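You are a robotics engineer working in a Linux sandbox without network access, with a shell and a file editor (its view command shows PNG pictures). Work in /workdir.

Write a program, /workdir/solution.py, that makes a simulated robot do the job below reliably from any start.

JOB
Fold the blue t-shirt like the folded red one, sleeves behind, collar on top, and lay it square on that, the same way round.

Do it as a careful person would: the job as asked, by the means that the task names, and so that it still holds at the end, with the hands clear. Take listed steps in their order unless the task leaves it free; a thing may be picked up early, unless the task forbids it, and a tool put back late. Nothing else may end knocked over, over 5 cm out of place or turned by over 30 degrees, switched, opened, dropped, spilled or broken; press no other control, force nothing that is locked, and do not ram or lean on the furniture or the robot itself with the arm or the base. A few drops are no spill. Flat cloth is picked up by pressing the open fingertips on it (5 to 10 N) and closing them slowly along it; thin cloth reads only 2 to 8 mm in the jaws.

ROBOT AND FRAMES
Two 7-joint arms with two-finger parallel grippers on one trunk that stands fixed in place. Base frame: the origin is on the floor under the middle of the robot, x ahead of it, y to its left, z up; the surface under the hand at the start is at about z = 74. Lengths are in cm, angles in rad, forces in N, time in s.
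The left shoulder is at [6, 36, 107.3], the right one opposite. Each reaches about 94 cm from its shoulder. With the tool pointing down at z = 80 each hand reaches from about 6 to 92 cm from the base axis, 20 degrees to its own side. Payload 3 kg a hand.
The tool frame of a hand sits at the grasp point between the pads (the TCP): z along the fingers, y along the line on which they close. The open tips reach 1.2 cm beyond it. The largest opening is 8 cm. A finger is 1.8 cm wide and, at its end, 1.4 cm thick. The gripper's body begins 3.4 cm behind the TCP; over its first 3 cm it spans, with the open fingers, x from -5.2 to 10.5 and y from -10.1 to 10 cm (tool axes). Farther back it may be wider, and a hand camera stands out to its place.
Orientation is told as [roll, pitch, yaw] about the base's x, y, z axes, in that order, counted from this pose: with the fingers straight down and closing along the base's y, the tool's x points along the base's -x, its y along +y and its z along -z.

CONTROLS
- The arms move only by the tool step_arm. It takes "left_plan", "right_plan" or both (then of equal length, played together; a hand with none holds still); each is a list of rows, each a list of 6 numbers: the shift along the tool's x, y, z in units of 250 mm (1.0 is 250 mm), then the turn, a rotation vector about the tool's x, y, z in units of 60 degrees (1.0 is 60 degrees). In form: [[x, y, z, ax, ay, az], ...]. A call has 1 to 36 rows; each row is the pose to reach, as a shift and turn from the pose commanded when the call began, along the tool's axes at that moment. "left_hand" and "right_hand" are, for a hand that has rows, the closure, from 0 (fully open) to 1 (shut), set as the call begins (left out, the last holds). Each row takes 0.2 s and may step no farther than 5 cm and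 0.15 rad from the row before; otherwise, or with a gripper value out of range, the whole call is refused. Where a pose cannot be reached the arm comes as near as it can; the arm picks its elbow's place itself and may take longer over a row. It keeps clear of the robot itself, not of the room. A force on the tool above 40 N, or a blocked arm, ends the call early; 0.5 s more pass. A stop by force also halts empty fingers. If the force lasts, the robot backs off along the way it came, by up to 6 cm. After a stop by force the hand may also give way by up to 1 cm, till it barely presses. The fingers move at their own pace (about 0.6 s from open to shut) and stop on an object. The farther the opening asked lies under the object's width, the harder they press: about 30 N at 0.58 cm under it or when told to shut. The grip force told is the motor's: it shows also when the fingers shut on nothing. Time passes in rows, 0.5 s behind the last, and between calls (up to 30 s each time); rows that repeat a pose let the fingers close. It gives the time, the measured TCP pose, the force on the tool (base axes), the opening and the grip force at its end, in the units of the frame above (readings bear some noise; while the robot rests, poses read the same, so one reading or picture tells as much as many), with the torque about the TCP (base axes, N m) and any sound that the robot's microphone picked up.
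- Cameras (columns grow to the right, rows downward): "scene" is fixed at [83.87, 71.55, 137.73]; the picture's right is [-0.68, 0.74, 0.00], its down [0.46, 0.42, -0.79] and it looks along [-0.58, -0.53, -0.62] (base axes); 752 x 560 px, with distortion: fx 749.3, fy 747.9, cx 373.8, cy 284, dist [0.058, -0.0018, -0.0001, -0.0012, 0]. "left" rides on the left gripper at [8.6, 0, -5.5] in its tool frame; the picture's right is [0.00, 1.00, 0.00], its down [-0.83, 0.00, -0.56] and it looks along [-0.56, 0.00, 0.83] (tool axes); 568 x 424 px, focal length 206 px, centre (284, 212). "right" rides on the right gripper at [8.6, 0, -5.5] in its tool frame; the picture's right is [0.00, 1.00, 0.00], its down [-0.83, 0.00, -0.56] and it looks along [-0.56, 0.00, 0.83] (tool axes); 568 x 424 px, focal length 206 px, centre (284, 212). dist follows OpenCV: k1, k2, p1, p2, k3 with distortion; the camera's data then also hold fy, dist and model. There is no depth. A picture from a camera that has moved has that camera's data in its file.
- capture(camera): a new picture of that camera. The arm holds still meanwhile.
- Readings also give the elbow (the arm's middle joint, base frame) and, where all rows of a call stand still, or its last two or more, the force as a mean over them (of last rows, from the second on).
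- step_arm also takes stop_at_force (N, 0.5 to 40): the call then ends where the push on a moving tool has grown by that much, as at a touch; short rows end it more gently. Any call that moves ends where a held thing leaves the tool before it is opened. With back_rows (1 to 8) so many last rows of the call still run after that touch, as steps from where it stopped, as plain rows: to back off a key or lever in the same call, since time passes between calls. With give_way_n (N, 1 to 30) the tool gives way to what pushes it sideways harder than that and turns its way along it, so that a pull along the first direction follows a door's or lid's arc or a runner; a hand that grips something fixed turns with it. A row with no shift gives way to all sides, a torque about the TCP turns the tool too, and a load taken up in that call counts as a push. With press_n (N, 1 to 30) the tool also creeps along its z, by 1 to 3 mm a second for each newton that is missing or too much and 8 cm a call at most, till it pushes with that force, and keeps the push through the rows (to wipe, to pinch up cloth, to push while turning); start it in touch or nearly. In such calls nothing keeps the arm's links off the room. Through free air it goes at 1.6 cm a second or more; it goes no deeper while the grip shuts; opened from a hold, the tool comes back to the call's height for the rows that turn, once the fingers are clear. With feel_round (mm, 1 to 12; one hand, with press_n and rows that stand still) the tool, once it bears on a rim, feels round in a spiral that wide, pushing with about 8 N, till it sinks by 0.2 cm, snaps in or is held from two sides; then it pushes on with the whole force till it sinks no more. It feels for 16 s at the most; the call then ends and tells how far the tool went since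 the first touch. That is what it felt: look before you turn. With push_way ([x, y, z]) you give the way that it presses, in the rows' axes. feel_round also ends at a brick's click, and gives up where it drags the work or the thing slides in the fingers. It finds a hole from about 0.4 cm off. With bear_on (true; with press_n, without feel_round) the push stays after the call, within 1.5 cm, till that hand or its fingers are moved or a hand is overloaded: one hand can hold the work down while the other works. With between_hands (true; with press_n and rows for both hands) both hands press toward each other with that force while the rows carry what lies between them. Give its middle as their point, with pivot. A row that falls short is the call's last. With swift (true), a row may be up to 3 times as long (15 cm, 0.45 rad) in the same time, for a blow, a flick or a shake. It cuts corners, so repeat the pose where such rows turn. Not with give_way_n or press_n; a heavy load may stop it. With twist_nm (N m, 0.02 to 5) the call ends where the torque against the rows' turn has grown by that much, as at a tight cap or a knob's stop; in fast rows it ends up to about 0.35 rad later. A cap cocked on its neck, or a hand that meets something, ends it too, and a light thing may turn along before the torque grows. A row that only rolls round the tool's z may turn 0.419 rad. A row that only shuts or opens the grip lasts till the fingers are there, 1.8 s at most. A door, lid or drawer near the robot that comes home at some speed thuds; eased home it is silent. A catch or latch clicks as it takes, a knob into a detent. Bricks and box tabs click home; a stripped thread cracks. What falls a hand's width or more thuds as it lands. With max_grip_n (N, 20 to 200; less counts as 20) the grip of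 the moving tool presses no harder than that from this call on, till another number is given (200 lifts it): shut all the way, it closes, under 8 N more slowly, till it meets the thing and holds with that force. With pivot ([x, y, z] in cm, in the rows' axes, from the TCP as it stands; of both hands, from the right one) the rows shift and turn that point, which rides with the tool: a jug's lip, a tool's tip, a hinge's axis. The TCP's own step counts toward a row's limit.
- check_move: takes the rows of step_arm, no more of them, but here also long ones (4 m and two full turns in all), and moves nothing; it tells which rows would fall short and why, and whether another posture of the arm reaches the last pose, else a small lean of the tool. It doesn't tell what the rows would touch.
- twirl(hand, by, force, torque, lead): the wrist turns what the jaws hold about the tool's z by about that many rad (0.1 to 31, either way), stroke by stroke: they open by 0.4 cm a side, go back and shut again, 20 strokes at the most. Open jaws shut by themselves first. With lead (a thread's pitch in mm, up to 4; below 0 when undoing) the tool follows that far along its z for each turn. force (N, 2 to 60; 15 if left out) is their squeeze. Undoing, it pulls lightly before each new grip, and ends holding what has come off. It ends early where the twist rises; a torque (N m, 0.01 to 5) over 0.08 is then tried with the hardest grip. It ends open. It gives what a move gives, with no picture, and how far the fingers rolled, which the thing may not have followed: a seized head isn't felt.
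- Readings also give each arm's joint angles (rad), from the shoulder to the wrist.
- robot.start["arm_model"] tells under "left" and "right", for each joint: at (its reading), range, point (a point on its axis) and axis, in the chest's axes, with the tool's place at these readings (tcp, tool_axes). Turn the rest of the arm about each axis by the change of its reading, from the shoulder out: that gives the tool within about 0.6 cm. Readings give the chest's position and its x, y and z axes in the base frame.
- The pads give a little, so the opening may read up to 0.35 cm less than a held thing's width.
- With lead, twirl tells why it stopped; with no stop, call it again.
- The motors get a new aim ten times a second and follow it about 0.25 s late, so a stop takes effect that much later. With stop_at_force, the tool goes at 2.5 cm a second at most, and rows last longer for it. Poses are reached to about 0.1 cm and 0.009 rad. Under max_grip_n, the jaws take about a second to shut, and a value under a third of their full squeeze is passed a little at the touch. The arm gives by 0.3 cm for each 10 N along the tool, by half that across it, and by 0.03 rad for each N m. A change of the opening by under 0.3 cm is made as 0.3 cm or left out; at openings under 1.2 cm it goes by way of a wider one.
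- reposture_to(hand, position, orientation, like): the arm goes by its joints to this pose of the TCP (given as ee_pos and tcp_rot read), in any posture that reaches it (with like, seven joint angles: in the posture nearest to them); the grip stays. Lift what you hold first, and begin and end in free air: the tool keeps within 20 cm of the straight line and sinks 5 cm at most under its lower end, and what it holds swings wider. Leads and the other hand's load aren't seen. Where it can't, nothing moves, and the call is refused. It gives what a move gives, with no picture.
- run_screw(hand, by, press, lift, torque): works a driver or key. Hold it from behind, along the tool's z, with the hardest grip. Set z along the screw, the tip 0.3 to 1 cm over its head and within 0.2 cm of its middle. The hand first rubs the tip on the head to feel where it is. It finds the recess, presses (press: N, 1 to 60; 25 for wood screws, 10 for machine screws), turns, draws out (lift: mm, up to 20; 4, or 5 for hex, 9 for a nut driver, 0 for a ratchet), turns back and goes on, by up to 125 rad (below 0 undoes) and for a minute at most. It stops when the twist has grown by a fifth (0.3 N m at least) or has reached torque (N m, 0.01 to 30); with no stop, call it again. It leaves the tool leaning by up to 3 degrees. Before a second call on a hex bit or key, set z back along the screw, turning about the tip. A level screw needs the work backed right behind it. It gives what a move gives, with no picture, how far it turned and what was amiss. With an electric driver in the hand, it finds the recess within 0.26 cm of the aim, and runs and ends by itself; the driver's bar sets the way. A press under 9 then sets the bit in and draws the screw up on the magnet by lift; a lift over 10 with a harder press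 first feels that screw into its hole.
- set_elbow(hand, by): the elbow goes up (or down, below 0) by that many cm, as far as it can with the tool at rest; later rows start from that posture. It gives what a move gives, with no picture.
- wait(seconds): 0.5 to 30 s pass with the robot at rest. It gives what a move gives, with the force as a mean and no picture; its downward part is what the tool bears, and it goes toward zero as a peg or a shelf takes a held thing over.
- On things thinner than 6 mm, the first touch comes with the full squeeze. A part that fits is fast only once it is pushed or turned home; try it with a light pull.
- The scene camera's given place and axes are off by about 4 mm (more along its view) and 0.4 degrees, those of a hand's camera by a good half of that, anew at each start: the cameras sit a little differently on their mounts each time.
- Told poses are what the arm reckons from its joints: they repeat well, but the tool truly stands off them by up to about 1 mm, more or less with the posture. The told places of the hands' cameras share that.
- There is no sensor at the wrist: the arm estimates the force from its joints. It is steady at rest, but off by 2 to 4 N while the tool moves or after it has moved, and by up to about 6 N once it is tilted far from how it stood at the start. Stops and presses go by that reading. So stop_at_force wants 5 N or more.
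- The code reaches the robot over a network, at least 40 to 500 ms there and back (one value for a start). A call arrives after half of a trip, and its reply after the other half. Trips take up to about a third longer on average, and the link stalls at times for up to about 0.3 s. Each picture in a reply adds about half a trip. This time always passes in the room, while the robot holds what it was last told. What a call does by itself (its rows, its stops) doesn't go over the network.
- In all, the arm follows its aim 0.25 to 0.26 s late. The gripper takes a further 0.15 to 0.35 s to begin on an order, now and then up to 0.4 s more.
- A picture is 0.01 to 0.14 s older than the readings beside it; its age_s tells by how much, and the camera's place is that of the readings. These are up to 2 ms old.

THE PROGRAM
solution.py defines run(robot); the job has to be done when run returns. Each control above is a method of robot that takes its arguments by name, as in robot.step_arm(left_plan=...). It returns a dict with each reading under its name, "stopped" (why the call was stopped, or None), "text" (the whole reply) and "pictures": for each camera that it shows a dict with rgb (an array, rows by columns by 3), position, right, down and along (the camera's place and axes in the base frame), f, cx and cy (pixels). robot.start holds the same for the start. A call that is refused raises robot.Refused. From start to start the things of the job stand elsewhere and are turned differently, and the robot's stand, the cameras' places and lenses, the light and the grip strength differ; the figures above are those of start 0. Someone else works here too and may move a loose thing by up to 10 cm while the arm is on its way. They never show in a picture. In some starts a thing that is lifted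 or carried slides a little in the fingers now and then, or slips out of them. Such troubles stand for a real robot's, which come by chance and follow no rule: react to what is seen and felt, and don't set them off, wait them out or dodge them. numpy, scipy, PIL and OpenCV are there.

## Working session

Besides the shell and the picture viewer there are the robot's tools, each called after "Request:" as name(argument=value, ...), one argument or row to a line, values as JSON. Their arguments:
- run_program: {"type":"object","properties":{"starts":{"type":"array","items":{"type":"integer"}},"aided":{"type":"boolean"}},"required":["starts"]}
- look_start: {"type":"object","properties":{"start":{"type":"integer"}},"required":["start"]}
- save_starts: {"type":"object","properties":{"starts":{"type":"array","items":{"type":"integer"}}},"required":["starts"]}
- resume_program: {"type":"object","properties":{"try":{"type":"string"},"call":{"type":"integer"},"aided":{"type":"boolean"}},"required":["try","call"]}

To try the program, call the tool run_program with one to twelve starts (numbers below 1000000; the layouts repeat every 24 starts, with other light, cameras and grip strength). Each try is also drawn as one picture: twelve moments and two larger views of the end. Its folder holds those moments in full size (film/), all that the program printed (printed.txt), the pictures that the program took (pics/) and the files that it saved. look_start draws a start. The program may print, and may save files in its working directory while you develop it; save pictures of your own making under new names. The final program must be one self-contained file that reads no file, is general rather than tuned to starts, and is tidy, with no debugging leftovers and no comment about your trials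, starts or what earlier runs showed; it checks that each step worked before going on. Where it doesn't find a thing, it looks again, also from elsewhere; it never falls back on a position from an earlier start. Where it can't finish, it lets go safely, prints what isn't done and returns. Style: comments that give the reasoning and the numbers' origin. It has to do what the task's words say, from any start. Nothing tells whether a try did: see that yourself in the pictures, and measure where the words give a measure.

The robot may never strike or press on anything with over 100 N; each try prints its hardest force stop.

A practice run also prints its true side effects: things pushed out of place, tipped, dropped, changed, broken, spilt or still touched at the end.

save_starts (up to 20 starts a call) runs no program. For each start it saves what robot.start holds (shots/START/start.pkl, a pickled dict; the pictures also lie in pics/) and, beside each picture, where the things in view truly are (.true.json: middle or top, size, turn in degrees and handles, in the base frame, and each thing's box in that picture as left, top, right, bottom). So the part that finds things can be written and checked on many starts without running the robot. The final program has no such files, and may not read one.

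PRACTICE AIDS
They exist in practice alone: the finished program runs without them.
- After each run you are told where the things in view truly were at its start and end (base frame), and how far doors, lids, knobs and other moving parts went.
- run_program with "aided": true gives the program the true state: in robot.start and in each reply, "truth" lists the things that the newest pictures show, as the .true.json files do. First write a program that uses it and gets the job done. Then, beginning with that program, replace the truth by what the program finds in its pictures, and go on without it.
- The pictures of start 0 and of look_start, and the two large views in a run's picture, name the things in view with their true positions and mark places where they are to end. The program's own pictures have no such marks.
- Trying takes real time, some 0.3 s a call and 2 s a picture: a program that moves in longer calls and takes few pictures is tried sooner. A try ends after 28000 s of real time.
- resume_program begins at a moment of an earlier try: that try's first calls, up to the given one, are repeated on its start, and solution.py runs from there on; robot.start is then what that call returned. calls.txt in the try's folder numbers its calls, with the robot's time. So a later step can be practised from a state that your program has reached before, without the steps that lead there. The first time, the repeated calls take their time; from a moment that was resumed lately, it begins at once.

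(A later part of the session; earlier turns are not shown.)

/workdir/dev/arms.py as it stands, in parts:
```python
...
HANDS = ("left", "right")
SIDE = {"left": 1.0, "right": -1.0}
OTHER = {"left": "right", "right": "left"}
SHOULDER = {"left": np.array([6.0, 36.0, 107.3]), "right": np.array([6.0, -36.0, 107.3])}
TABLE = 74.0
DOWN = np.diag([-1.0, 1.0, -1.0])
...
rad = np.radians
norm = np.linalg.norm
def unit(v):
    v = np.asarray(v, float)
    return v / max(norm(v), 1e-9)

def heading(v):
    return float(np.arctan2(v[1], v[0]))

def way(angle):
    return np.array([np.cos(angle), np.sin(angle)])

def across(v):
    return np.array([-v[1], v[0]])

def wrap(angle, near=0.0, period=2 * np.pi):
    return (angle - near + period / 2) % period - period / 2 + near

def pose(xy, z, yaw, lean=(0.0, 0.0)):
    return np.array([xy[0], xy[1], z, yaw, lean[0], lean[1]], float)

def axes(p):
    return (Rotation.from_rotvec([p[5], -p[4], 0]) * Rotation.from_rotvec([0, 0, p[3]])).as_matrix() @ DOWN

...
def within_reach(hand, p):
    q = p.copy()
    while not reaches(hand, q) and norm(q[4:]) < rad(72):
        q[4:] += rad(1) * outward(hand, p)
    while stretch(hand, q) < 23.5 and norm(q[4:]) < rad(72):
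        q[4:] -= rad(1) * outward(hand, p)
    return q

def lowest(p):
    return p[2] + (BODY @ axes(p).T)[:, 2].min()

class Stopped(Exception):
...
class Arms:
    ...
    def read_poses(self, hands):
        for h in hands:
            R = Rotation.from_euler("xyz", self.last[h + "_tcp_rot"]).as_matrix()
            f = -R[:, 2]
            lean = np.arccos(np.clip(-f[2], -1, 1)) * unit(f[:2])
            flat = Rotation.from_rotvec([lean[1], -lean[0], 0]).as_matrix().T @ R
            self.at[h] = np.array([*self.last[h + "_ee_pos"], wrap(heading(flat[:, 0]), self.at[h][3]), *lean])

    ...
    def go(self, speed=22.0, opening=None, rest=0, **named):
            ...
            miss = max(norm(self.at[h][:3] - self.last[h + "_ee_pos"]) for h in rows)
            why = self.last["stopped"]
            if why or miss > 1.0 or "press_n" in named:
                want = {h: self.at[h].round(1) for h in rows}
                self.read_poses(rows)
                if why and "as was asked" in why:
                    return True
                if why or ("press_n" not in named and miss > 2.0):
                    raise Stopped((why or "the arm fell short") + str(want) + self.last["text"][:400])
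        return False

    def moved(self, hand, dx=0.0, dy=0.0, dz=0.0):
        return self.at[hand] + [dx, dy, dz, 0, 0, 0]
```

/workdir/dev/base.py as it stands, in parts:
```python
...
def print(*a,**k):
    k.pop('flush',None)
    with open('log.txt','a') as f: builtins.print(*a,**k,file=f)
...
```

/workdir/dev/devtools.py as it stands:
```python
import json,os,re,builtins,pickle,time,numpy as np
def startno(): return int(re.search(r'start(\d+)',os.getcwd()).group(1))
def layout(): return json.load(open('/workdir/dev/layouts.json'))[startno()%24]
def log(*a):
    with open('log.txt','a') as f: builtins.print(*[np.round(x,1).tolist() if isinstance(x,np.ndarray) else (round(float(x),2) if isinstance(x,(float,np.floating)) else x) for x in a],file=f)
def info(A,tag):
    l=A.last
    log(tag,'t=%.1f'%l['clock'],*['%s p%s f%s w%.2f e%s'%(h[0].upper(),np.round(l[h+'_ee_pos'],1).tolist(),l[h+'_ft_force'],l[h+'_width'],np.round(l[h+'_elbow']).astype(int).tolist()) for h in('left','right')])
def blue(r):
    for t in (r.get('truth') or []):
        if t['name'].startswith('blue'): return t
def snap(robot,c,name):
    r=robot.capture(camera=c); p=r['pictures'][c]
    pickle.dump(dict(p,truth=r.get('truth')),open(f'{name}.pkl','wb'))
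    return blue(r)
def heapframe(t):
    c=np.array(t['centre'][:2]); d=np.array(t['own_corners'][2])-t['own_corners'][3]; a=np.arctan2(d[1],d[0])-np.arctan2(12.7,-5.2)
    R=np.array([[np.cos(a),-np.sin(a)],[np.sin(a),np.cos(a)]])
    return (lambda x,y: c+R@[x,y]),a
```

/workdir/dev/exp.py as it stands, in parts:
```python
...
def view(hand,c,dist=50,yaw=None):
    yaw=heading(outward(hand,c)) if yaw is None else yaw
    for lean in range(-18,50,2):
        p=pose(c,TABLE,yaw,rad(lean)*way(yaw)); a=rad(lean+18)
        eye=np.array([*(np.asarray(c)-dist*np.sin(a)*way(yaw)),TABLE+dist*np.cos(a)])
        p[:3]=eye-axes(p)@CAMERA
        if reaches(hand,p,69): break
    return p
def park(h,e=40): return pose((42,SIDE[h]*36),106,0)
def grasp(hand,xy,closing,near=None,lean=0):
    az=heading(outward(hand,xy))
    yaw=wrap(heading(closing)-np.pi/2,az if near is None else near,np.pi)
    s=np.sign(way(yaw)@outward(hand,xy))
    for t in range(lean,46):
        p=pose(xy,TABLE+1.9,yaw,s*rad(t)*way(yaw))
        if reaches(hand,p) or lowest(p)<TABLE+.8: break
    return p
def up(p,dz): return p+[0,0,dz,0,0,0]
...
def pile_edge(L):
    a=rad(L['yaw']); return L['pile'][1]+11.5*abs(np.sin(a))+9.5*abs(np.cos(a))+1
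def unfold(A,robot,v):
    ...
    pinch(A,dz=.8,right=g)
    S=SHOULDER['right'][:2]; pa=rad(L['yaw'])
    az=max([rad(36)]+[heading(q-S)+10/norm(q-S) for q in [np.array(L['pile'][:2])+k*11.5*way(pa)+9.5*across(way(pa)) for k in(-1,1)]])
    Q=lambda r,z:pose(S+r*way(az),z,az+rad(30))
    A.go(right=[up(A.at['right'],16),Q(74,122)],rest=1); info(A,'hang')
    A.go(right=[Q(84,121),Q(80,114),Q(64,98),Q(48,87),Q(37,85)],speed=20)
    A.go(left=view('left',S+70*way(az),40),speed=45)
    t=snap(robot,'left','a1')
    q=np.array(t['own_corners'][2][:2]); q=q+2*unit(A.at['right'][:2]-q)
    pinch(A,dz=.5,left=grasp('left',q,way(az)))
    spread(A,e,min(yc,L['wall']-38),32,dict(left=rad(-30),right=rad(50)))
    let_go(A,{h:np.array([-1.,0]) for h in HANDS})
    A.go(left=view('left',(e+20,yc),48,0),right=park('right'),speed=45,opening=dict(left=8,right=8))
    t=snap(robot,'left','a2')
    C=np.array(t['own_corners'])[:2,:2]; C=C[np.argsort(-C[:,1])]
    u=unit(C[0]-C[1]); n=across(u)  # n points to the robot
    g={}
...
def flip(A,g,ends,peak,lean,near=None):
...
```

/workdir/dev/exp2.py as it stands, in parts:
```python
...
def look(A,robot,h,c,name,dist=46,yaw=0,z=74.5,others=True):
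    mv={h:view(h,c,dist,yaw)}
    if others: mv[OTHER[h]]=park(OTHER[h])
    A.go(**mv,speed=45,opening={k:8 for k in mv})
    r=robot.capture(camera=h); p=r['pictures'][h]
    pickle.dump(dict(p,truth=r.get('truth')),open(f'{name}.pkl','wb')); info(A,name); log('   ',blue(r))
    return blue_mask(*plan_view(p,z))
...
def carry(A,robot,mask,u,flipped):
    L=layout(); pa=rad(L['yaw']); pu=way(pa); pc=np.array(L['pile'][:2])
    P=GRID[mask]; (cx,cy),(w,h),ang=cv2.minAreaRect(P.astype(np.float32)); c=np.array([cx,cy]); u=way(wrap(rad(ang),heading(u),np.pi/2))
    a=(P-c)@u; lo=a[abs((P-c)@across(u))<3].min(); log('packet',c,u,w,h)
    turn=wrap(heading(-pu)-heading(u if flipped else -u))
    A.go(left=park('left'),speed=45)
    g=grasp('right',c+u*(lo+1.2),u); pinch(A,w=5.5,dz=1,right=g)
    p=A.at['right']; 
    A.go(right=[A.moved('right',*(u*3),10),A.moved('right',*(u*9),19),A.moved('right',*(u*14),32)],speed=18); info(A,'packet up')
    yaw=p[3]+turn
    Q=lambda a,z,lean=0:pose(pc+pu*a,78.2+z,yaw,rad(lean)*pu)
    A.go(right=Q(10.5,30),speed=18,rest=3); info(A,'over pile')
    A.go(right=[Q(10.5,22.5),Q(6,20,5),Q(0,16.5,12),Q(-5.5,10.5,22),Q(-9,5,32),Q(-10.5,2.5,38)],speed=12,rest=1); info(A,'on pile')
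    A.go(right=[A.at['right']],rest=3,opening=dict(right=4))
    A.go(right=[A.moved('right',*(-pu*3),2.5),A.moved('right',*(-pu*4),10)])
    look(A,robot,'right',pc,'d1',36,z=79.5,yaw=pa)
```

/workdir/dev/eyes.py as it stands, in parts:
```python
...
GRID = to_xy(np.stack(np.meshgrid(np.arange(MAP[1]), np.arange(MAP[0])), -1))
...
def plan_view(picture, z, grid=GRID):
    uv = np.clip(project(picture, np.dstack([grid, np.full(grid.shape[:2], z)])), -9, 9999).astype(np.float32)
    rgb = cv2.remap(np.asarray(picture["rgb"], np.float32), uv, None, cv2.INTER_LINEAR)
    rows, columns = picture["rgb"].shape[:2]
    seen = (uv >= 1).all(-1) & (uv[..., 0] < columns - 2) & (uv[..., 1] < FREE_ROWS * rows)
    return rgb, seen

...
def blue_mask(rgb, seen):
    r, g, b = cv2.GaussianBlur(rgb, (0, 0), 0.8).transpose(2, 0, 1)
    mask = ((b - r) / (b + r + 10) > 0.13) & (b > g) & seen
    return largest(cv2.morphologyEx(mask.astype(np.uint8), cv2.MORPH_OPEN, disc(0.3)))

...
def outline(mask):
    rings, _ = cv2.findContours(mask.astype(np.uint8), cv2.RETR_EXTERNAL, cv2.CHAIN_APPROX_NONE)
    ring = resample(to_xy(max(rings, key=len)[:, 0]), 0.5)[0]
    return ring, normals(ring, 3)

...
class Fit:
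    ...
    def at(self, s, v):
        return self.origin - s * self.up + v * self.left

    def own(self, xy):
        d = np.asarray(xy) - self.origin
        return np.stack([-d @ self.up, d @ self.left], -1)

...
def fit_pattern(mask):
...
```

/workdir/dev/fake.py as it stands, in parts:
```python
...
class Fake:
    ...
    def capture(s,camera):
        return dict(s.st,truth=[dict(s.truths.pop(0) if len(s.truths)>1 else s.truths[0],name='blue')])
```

```bash
cd /workdir; grep -A1 STOP runs/009_*/log.txt | cut -c6-420; python3 dev/tfit.py '009_start*/a3' '009_start*/b1' '009_start[1-4]/a2'
```

```text
009_start1/log.txt:STOP stopped in row 3 (left hand): the force on the tool passed its limit at 40 N (the readings are from after the stop); the commanded pose is now the measured one{'left': array([29.2, 23.8, 75.9, -1.5, -0.2,  0.1]), 'right': array([40.6, -1.8, 75.9,  1.7,  0. ,  0. ])}clock: 66.2
009_start1/log.txt-left_ee_pos: [29.31, 24.2, 76.1]

009_start10/log.txt:STOP stopped in row 1 (right hand): the force on the tool passed its limit at 40 N (the readings are from after the stop); the commanded pose is now the measured one{'left': array([37.2, 25.8, 75.4, -1.5,  0. ,  0. ]), 'right': array([37.6, -2.4, 75.2,  1.7, -0. , -0. ])}clock: 72.4
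009_start10/log.txt-left_ee_pos: [37.23, 25.76, 75.46]

009_start12/log.txt:STOP stopped in row 3 (right hand): the force on the tool passed its limit at 40 N (the readings are from after the stop); the commanded pose is now the measured one{'right': array([ 67.7, -13.3,  76.7,   0.2,   0. ,   0. ])}clock: 4.6
009_start12/log.txt-left_ee_pos: [39.94, 37.99, 110.0]

009_start2/log.txt:STOP stopped in row 3 (left hand): the force on the tool passed its limit at 44 N (the readings are from after the stop); the commanded pose is now the measured one{'left': array([30.8, 33.3, 75.9, -1.6, -0.3,  0. ]), 'right': array([53.9,  6.7, 75.9,  1.6,  0. ,  0. ])}clock: 70.1
009_start2/log.txt-left_ee_pos: [31.18, 33.9, 76.51]

009_start4/log.txt:STOP stopped in row 2 (left hand): the arm was blocked (forearm on something outside); the commanded pose is now the measured one{'left': array([33.5, 21.9, 76.4, -1.5,  0. ,  0. ]), 'right': array([39.1, -6.1, 76.4,  1.6,  0. , -0. ])}clock: 80.9
009_start4/log.txt-left_ee_pos: [35.49, 21.71, 76.12]

009_start5/log.txt:STOP stopped in row 7 (left hand): the arm was blocked (forearm on something outside); the commanded pose is now the measured one{'left': array([38.2, 23.3, 88. , -1.5,  0. ,  0. ]), 'right': array([33.8, -5.7, 88. ,  1.7,  0. , -0. ])}clock: 86.2
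009_start5/log.txt-left_ee_pos: [38.23, 23.33, 87.47]

009_start6/log.txt:STOP stopped in row 1 (right hand): the force on the tool passed its limit at 41 N (the readings are from after the stop); the commanded pose is now the measured one{'left': array([30. , 20.3, 75.7, -1.4, -0.1,  0. ]), 'right': array([32.1, -7. , 75.3,  1.7,  0. ,  0. ])}clock: 68.3
009_start6/log.txt-left_ee_pos: [30.01, 20.32, 75.63]

009_start7/log.txt:STOP stopped in row 2 (right hand): the force on the tool passed its limit at 40 N (the readings are from after the stop); the commanded pose is now the measured one{'left': array([34.3, 25. , 76.4, -1.5,  0. ,  0. ]), 'right': array([35.1, -3.4, 76.3,  1.6,  0. , -0. ])}clock: 80.6
009_start7/log.txt-left_ee_pos: [41.04, 25.46, 75.54]

009_start8/log.txt:STOP stopped in row 3 (left hand): the force on the tool passed its limit at 40 N (the readings are from after the stop); the commanded pose is now the measured one{'left': array([71.8, -7.4, 75.9,  0.8,  0.3,  0.3])}clock: 49.9
009_start8/log.txt-left_ee_pos: [71.77, -7.25, 77.52]

009_start9/log.txt:STOP stopped in row 4 (left hand): the arm was blocked; the commanded pose is now the measured one{'left': array([40.3, 20.1, 85.9, -1.4, -0. ,  0. ]), 'right': array([42. , -6.9, 85.9,  1.8,  0. ,  0. ])}clock: 73.6
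009_start9/log.txt-left_ee_pos: [56.94, 9.47, 104.52]
```

View /tmp/a.png

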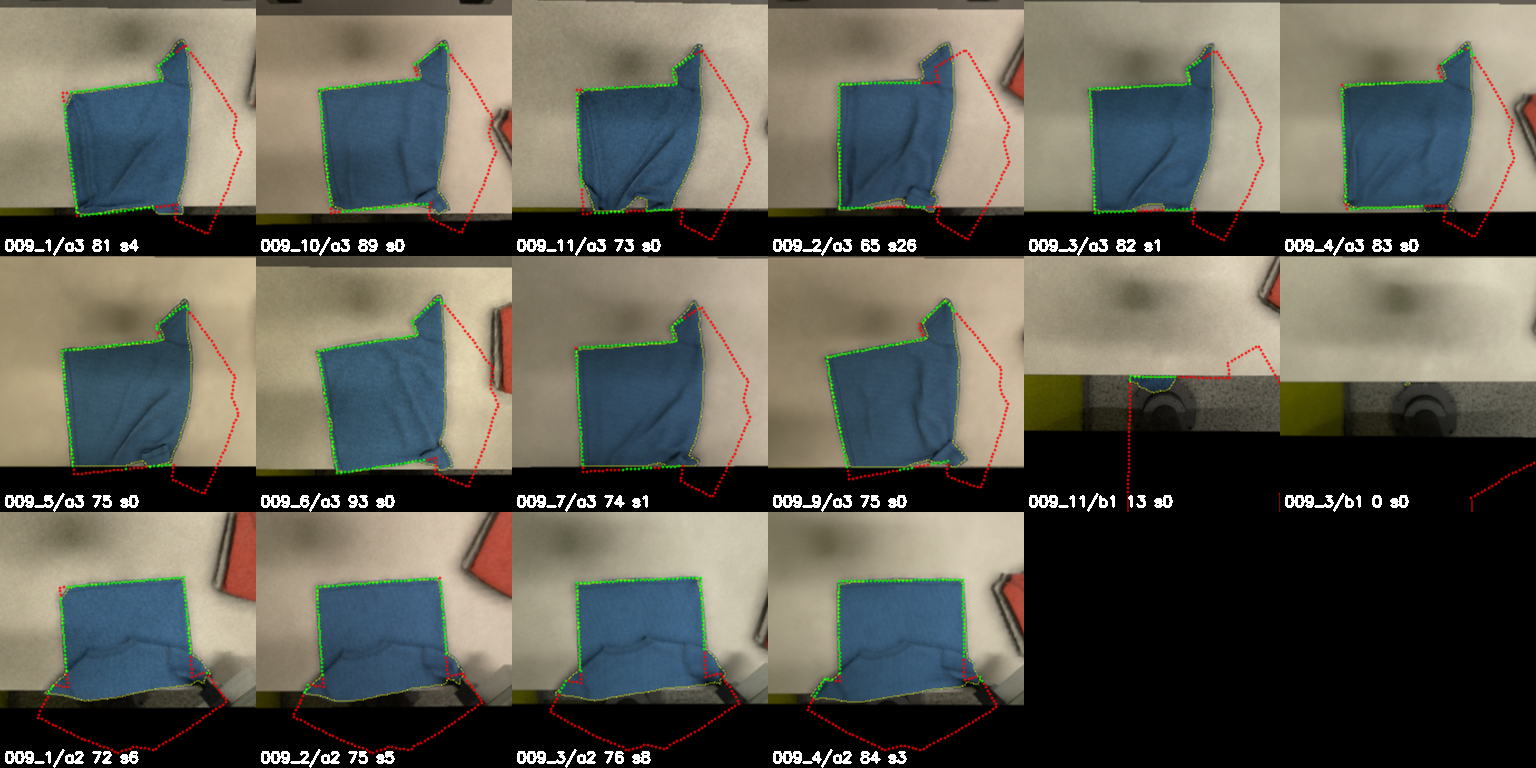

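```bash
cd /workdir; for s in 4 10 9; do grep -v '^   ' runs/009_start$s/log.txt | tail -32 | cut -c1-200 | grep -v -E 'left_|right_' | tail -12; echo; done; ls runs/009_start4/film
```

```text
closed t=52.0 L p[66.6, -9.6, 75.4] f[-3.7, 2.1, 7.5] w0.28 e[29, 13, 113] R p[42.9, -12.6, 78.6] f[-0.4, 0.8, -1.1] w0.50 e[20, -24, 134]
up t=56.5 L p[51.7, 21.6, 121.6] f[-2.3, -4.7, 0.8] w0.29 e[7, 40, 140] R p[52.0, -5.3, 122.0] f[0.2, 6.2, -1.6] w0.50 e[12, -32, 139]
stretched t=58.0 L p[51.7, 22.1, 121.7] f[0.1, -8.0, -1.1] w0.28 e[7, 40, 140] R p[51.9, -5.6, 122.1] f[-0.9, 8.0, -1.5] w0.50 e[12, -32, 139]
span 26.2
laid t=62.5 L p[43.0, 21.5, 76.6] f[-1.4, -5.0, 0.7] w0.28 e[23, 25, 133] R p[43.0, -5.8, 76.6] f[-0.7, 7.7, 0.7] w0.47 e[18, -17, 131]
a3 t=68.7 L p[66.6, 8.4, 112.3] f[-1.4, -0.3, 0.1] w7.98 e[25, 18, 127] R p[42.1, -36.5, 106.3] f[0.4, 2.3, -0.3] w7.97 e[-2, -55, 133]
fit [57.8, -18.0] -87.83 83
edges 11.22 15.37
down t=76.8 L p[41.8, 22.2, 75.4] f[-1.6, -0.4, 9.3] w4.36 e[27, 42, 132] R p[47.4, -5.8, 75.4] f[-1.6, 1.3, 5.1] w4.36 e[17, -13, 128]
closed t=78.7 L p[41.9, 22.2, 75.5] f[-1.6, -0.8, 5.2] w0.37 e[27, 42, 132] R p[47.5, -5.8, 75.4] f[1.9, 1.2, 5.8] w0.00 e[17, -13, 128]
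STOP stopped in row 2 (left hand): the arm was blocked (forearm on something outside); the commanded pose is now the measured one{'left': array([33.5, 21.9, 76.4, -1.5,  0. ,  0. ]), 'right': array([3
at stop t=80.9 L p[35.5, 21.7, 76.1] f[-2.7, -1.7, 2.7] w0.36 e[25, 43, 133] R p[40.9, -6.1, 76.0] f[-0.3, 0.2, -0.3] w0.00 e[14, -14, 131]

closed t=49.4 L p[61.8, -7.1, 75.5] f[-2.3, 0.1, 7.6] w0.26 e[32, 21, 119] R p[37.8, -11.4, 78.6] f[-0.3, 1.0, -0.9] w0.42 e[17, -22, 134]
up t=53.8 L p[49.8, 26.6, 121.6] f[1.1, -6.1, -1.2] w0.26 e[2, 34, 140] R p[49.9, -0.3, 122.1] f[0.3, 6.7, -0.9] w0.42 e[13, -30, 139]
stretched t=55.0 L p[49.8, 27.0, 121.7] f[1.6, -6.0, -0.6] w0.26 e[2, 34, 140] R p[49.9, -0.7, 122.1] f[0.1, 8.1, 0.4] w0.42 e[12, -31, 139]
span 26.11
laid t=59.7 L p[38.0, 26.7, 76.6] f[0.9, -6.1, -0.9] w0.26 e[21, 21, 132] R p[38.2, -0.4, 76.6] f[0.2, 5.9, 1.3] w0.42 e[13, -15, 131]
a3 t=65.8 L p[65.7, 13.6, 111.7] f[-1.1, 0.4, -0.6] w8.00 e[27, 27, 131] R p[41.9, -36.3, 106.2] f[0.4, -0.8, -1.1] w8.00 e[-1, -58, 130]
fit [55.4, -13.6] -84.4 89
edges 17.83 15.17
down t=71.4 L p[37.2, 25.8, 75.4] f[-1.3, 0.8, 5.5] w4.38 e[22, 29, 135] R p[37.6, -2.4, 75.2] f[-0.7, -2.8, 8.8] w4.38 e[35, -40, 122]
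STOP stopped in row 1 (right hand): the force on the tool passed its limit at 40 N (the readings are from after the stop); the commanded pose is now the measured one{'left': array([37.2, 25.8, 75.4, -
r
at stop t=72.4 L p[37.2, 25.8, 75.5] f[-1.6, 0.6, 1.2] w0.35 e[22, 29, 135] R p[37.6, -2.3, 75.2] f[-0.3, 0.1, 0.7] w0.13 e[35, -40, 122]

a2 t=45.2 L p[67.2, 14.2, 112.2] f[-0.2, -0.3, 0.9] w8.00 e[28, 29, 131] R p[43.2, -14.3, 78.5] f[1.2, -2.2, 0.1] w0.40 e[21, -25, 134]
down t=51.7 L p[66.7, -10.4, 75.4] f[-2.2, -0.9, 5.6] w4.40 e[32, 17, 113] R p[43.1, -14.3, 78.6] f[0.2, -0.4, 1.3] w0.40 e[21, -25, 134]
closed t=54.2 L p[66.7, -10.4, 75.4] f[-2.1, 0.8, 8.8] w0.32 e[32, 17, 113] R p[43.1, -14.3, 78.6] f[0.6, -0.7, 1.2] w0.40 e[21, -25, 134]
up t=58.0 L p[51.8, 21.3, 121.5] f[1.1, -12.3, 0.7] w0.36 e[6, 36, 140] R p[52.0, -5.0, 122.1] f[0.4, 9.6, -1.1] w0.40 e[12, -32, 139]
stretched t=59.3 L p[51.7, 21.6, 121.6] f[0.4, -10.8, 0.6] w0.36 e[6, 36, 140] R p[51.8, -5.1, 122.1] f[0.0, 8.5, 0.3] w0.40 e[12, -32, 139]
span 25.16
laid t=63.6 L p[43.3, 21.1, 76.6] f[-0.4, -8.9, -0.1] w0.36 e[22, 23, 133] R p[43.5, -5.2, 76.6] f[1.0, 8.5, 0.1] w0.40 e[18, -17, 131]
a3 t=70.4 L p[66.4, 7.8, 112.5] f[-1.7, -0.2, 0.8] w7.96 e[33, 36, 126] R p[42.1, -36.0, 106.0] f[0.3, -1.0, -0.6] w8.00 e[-2, -53, 134]
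fit [59.7, -17.3] -79.35 75
edges 16.68 12.96
STOP stopped in row 4 (left hand): the arm was blocked; the commanded pose is now the measured one{'left': array([40.3, 20.1, 85.9, -1.4, -0. ,  0. ]), 'right': array([42. , -6.9, 85.9,  1.8,  0. ,  0
at stop t=73.6 L p[56.9, 9.5, 104.5] f[-1.5, 1.6, 3.3] w4.36 e[28, 45, 129] R p[42.1, -26.5, 99.7] f[1.0, -0.6, 1.3] w4.40 e[5, -52, 136]

00_0s.png
01_6s.png
02_17s.png
03_22s.png
04_29s.png
05_36s.png
06_46s.png
07_52s.png
08_58s.png
09_66s.png
10_79s.png
11_81s.png
```

View /workdir/runs/009_start4/film.png

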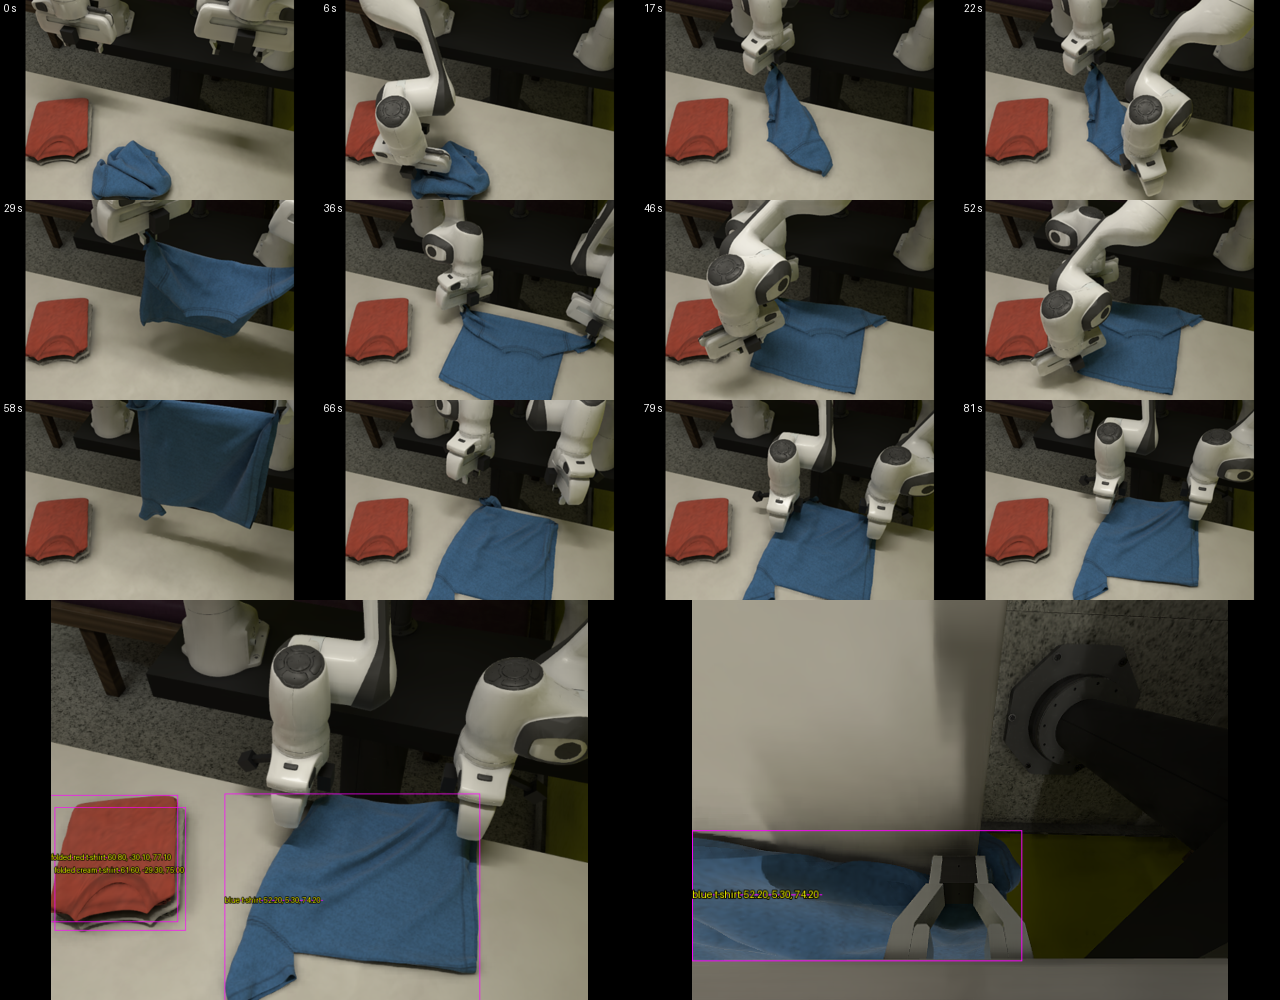

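```bash
cd /workdir; python3 - <<'E'
s=open('dev/arms.py').read()
s=s.replace('''def lowest(p):''','''def elbow_up(hand, p):
    z = axes(p)[:, 2]
    flange = p[:3] - 20.7 * z - SHOULDER[hand]
    wrist = flange - 8.8 * unit(flange - (flange @ z) * z)
    upper, fore, d = 32.66, 39.28, np.clip(norm(wrist), 22.0, 71.0)
    bend = np.pi + 0.467 - np.arccos((upper ** 2 + fore ** 2 - d ** 2) / (2 * upper * fore))
    dip = np.arccos(wrist[2] / norm(wrist)) - np.arccos((upper ** 2 + d ** 2 - fore ** 2) / (2 * upper * d)) - 0.255
    az = heading(wrist)
    return [-az, dip, 0.0, bend, 0.0, np.pi - dip - bend - p[4:] @ way(az), p[3] - az]

def lowest(p):''')
s=s.replace('''    def moved(self''','''    def fly(self, hand, p):
        p = within_reach(hand, p)
        self.last = self.robot.reposture_to(
            hand=hand, position=p[:3].tolist(), like=[float(q) for q in elbow_up(hand, p)],
            orientation=Rotation.from_matrix(axes(p) @ DOWN).as_euler("xyz").tolist())
        self.at[hand] = p
        if self.last["stopped"] or norm(p[:3] - self.last[hand + "_ee_pos"]) > 1.0:
            self.read_poses([hand])
            raise Stopped(str(self.last["stopped"]) + " fly " + str(p.round(1)))

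    def moved(self''').replace('+ self.last["text"][:400]','')
open('dev/arms.py','w').write(s)
E
cat > dev/exp3.py <<'E'
from exp import *
from eyes import *
def go_park(A,h):
    if norm(A.at[h][:3]-park(h)[:3])>3: A.fly(h,park(h))
def look(A,robot,h,c,name,dist=46,yaw=0,z=74.5,others=True):
    if others: go_park(A,OTHER[h])
    A.fly(h,view(h,c,dist,yaw))
    r=robot.capture(camera=h); p=r['pictures'][h]
    pickle.dump(dict(p,truth=r.get('truth')),open(f'{name}.pkl','wb')); info(A,name); log('   ',blue(r))
    return blue_mask(*plan_view(p,z))
def pinch(A,w=4.4,dz=0,slide={},hover=True,**t):
    for h,p in t.items():
        if hover: A.fly(h,up(p,11))
    info(A,'hover')
    A.go(**{h:[up(p,5),up(p,dz)] for h,p in t.items()},opening={h:w for h in t},speed=15)
    A.go(**{h:A.at[h] for h in t},rest=3,press_n=6); info(A,'down')
    A.go(**{h:[A.moved(h,*(k*slide.get(h,np.zeros(2)))) for k in (.3,.8,1)] for h in t},opening={h:0 for h in t},rest=2); info(A,'closed')
def hang(A,x,yc,top,yaws):
    d=max(norm(A.at['left'][:2]-A.at['right'][:2])-3,26)
    A.go(**{h:[up(A.at[h],12),pose((x,yc+SIDE[h]*d/2),top,yaws[h])] for h in HANDS}); info(A,'up')
    A.go(left=A.moved('left',dy=7),right=A.moved('right',dy=-7),stop_at_force=5)
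    d=A.at['left'][1]-A.at['right'][1]-1.5; info(A,'stretched'); log('span',d)
    return lambda pts:{h:[pose((X,yc+SIDE[h]*d/2),TABLE+Z,yaws[h],(rad(l),0)) for X,Z,l in pts] for h in HANDS}
def let_go(A,back,w=4):
    A.go(**{h:[A.at[h],A.at[h],A.moved(h,*(.5*b)),A.moved(h,*b),A.moved(h,*(1.3*b),3),A.moved(h,*(1.3*b),7),A.moved(h,*(1.3*b),11)] for h,b in back.items()},opening={h:w for h in back})
def to_flat(A,robot,v):
    L=layout(); e=L['edge']; yc=min(max(pile_edge(L)+28,6),L['wall']-36)
    H,a=heapframe(blue(robot.start))
    g=grasp('right',H(0,-10),way(a+np.pi/2))
    A.fly('left',pose((40,max(36,yc+12)),110,0))
    pinch(A,dz=.8,right=g)
    S=SHOULDER['right'][:2]; pa=rad(L['yaw'])
    az=max([rad(36)]+[heading(q-S)+10/norm(q-S) for q in [np.array(L['pile'][:2])+k*11.5*way(pa)+9.5*across(way(pa)) for k in(-1,1)]])
    Q=lambda r,z:pose(S+r*way(az),z,az+rad(30))
    A.go(right=[up(A.at['right'],16),Q(74,122)],rest=1); info(A,'hang')
    A.go(right=[Q(84,121),Q(80,114),Q(64,98),Q(48,87),Q(37,85)],speed=20)
    look(A,robot,'left',S+70*way(az),'a1',40,None,others=False)
    t=snap(robot,'left','a1')
    q=np.array(t['own_corners'][2][:2]); q=q+2*unit(A.at['right'][:2]-q)
    pinch(A,dz=.5,left=grasp('left',q,way(az)))
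    path=hang(A,max(e+4,42),yc,TABLE+38,dict(left=rad(-30),right=rad(50)))
    A.go(**path([(e+3,33,0),(e+9,28,0),(e+20,18,0),(e+32,7,0),(e+36,3,0)]),speed=[22,40][v//2%2]); info(A,'laid')
    let_go(A,{h:np.array([1.,0]) for h in HANDS})
    F=fit_pattern(look(A,robot,'left',(e+18,yc),'a2'))
    g={};sl={}
    for h in HANDS:
        sg=SIDE[h]*np.sign(F.left[1]); inward=[F.up,unit(F.up-sg*F.left)][v%2]
        g[h]=grasp(h,F.at(42.5,sg*15.5)+[.9*F.up-1.6*sg*F.left,1.3*inward][v%2],inward,near=rad(60)*-SIDE[h]); sl[h]=1.5*inward
    pinch(A,w=4,slide=sl,**g)
    path=hang(A,max(e+12,50),yc,TABLE+48,{h:A.at[h][3] for h in HANDS})
    far=min(e+48,86)
    A.go(**path([(far,45,0),(far-10.5,30,0),(e+23,18,0),(e+13,7,10),(e+9,3,15)]),speed=70)
    A.go(**path([(e+7,2.6,15)])); info(A,'laid')
    let_go(A,{h:np.array([-1.,0]) for h in HANDS})
    return look(A,robot,'left',(e+24,yc),'a3')
def edge_at(F,mask,s0,s1,sg):
    ring=F.own(outline(mask)[0]); ring[:,1]*=sg
    return ring[(ring[:,0]>s0)&(ring[:,0]<s1)][:,1].max()
def folds(A,robot,mask,v):
    F=fit_pattern(mask); log('fit',F.origin,np.degrees(F.angle),F.hit.sum())
    w=3.8
    for h,sg in (('left',1),('right',-1)):
        inward=-sg*F.left
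        ring=F.own(outline(mask)[0]); end=ring[(abs(ring[:,1]-sg*12)<2),0].max()
        ve=edge_at(F,mask,end-3,end-1.5,sg); f=[9,8.2][v//2%2]
        g={h:grasp(h,F.at(end-2,sg*(ve-.8)),F.left)}
        pinch(A,w=w,slide={h:inward*(w/2-.2)},**g); held=ve-.8-w/2
        flip(A,g,{h:F.at(end-2.8,sg*(2*f-held+.6))},1.0,15); let_go(A,{h:inward*1.5},w)
        mask=look(A,robot,h,F.at(22,sg*3),'b1'+h[0],42,others=False)
        F=Fit(*outline(mask),F.origin,F.angle); log('fit',F.origin,np.degrees(F.angle),F.hit.sum()); inward=-sg*F.left
        ve=edge_at(F,mask,13,14,sg); f=9
        g={h:grasp(h,F.at(13.3,sg*(ve-1)),unit(inward+.4*F.up))}
        pinch(A,w=w,slide={h:unit(inward+.4*F.up)*(w/2-.2)},**g); held=ve-1-w/2
        flip(A,g,{h:F.at(12.7,sg*(2*f-held+.8))},.85,20); let_go(A,{h:inward*1.5},w)
        mask=look(A,robot,'right',F.at(22,0),'b2'+h[0],42)
        if sg>0: F=Fit(*outline(mask),F.origin,F.angle); log('fit',F.origin,np.degrees(F.angle),F.hit.sum())
    return mask
def strip(mask,hint):
    P=GRID[mask]; c=P.mean(0); u=np.linalg.eigh(np.cov(P.T))[1][:,1]; u*=np.sign(u@hint)
    a=(P-c)@u; b=(P-c)@across(u); mid=abs(b)<6
    return c,u,a[mid].min(),a[mid].max(),b
def half(A,robot,mask,v):
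    c,u,lo,hi,b=strip(mask,(1,0)); log('strip',c,u,lo,hi,b.min(),b.max()); fold=hi-22; l=across(u); w=4.2
    if v==0:
        g=dict(right=grasp('right',c+u*(lo+1),u,near=rad(60))); pinch(A,w=w,slide=dict(right=u*2),**g); held=lo+3.1; ends=dict(right=c+u*(2*fold-held-1.5))
    elif v==1:
        w=7.5; g=dict(right=grasp('right',c+u*(lo+2),l)); pinch(A,w=w,**g); held=lo+2.5; ends=dict(right=c+u*(2*fold-held-1.5))
    else:
        g={h:pose(c+u*(lo+1)+SIDE[h]*l*6,75.9,heading(u)-SIDE[h]*rad(90),-SIDE[h]*rad(22)*l) for h in HANDS}
        pinch(A,w=w,slide={h:u*2 for h in HANDS},**g); held=lo+3.1; ends={h:c+u*(2*fold-held-1.5)+SIDE[h]*l*6 for h in HANDS}
    flip(A,g,ends,.85,0 if v==2 else 10); let_go(A,{h:u*1.5 for h in g},w=w)
    return look(A,robot,'right',c+u*10,'c1',32,z=75.5),u
def carry(A,robot,mask,u):
    L=layout(); pa=rad(L['yaw']); pu=way(pa); pc=np.array(L['pile'][:2])
    P=GRID[mask]; (cx,cy),(w,h),ang=cv2.minAreaRect(P.astype(np.float32)); c=np.array([cx,cy]); u=way(wrap(rad(ang),heading(u),np.pi/2))
    a=(P-c)@u; lo=a[abs((P-c)@across(u))<3].min(); log('packet',c,u,w,h)
    g=grasp('right',c+u*(lo+.8),u,near=rad(90)); pinch(A,w=5,dz=1,slide=dict(right=u*1.8),right=g)
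    A.go(right=[A.moved('right',*(u*3),10),A.moved('right',*(u*9),19),A.moved('right',*(u*14),32)],speed=18); info(A,'packet up')
    yaw=pa-rad(90)
    Q=lambda a,z,lean=0:pose(pc+pu*a,78.2+z,yaw,rad(lean)*pu)
    A.go(right=Q(10.5,30),speed=18,rest=3); info(A,'over pile')
    A.go(right=[Q(10.5,22.5),Q(6,20,5),Q(0,16.5,12),Q(-5.5,10.5,22),Q(-9,5,32),Q(-10.5,2.5,38)],speed=12,rest=1); info(A,'on pile')
    A.go(right=[A.at['right']],rest=3,opening=dict(right=4))
    A.go(right=[A.moved('right',*(-pu*3),2.5),A.moved('right',*(-pu*4),10)])
    look(A,robot,'right',pc,'d1',36,z=79.5,yaw=pa)
E
cat > solution.py <<'E'
import sys; sys.path.insert(0,'/workdir/dev')
from exp3 import *
def run(robot):
    A=Arms(robot); v=startno()%4; w=startno()%3
    try:
        m=to_flat(A,robot,v)
        m=folds(A,robot,m,v)
        m,u=half(A,robot,m,w)
        carry(A,robot,m,u)
    except Stopped as e:
        log('STOP',e); info(A,'at stop')
E
python3 - <<'E'
import sys; sys.path.insert(0,'/workdir/dev')
from arms import *
print(np.round(elbow_up('left',pose((42.61,52.04),106.52,0)),3), np.round(elbow_up('right',pose((40.87,3.76),104.98,0)),3))
E
```

```text
[-0.413 -0.446  0.     2.543  0.     1.044 -0.413] [-0.851 -0.033  0.     2.166  0.     1.009 -0.851]
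```

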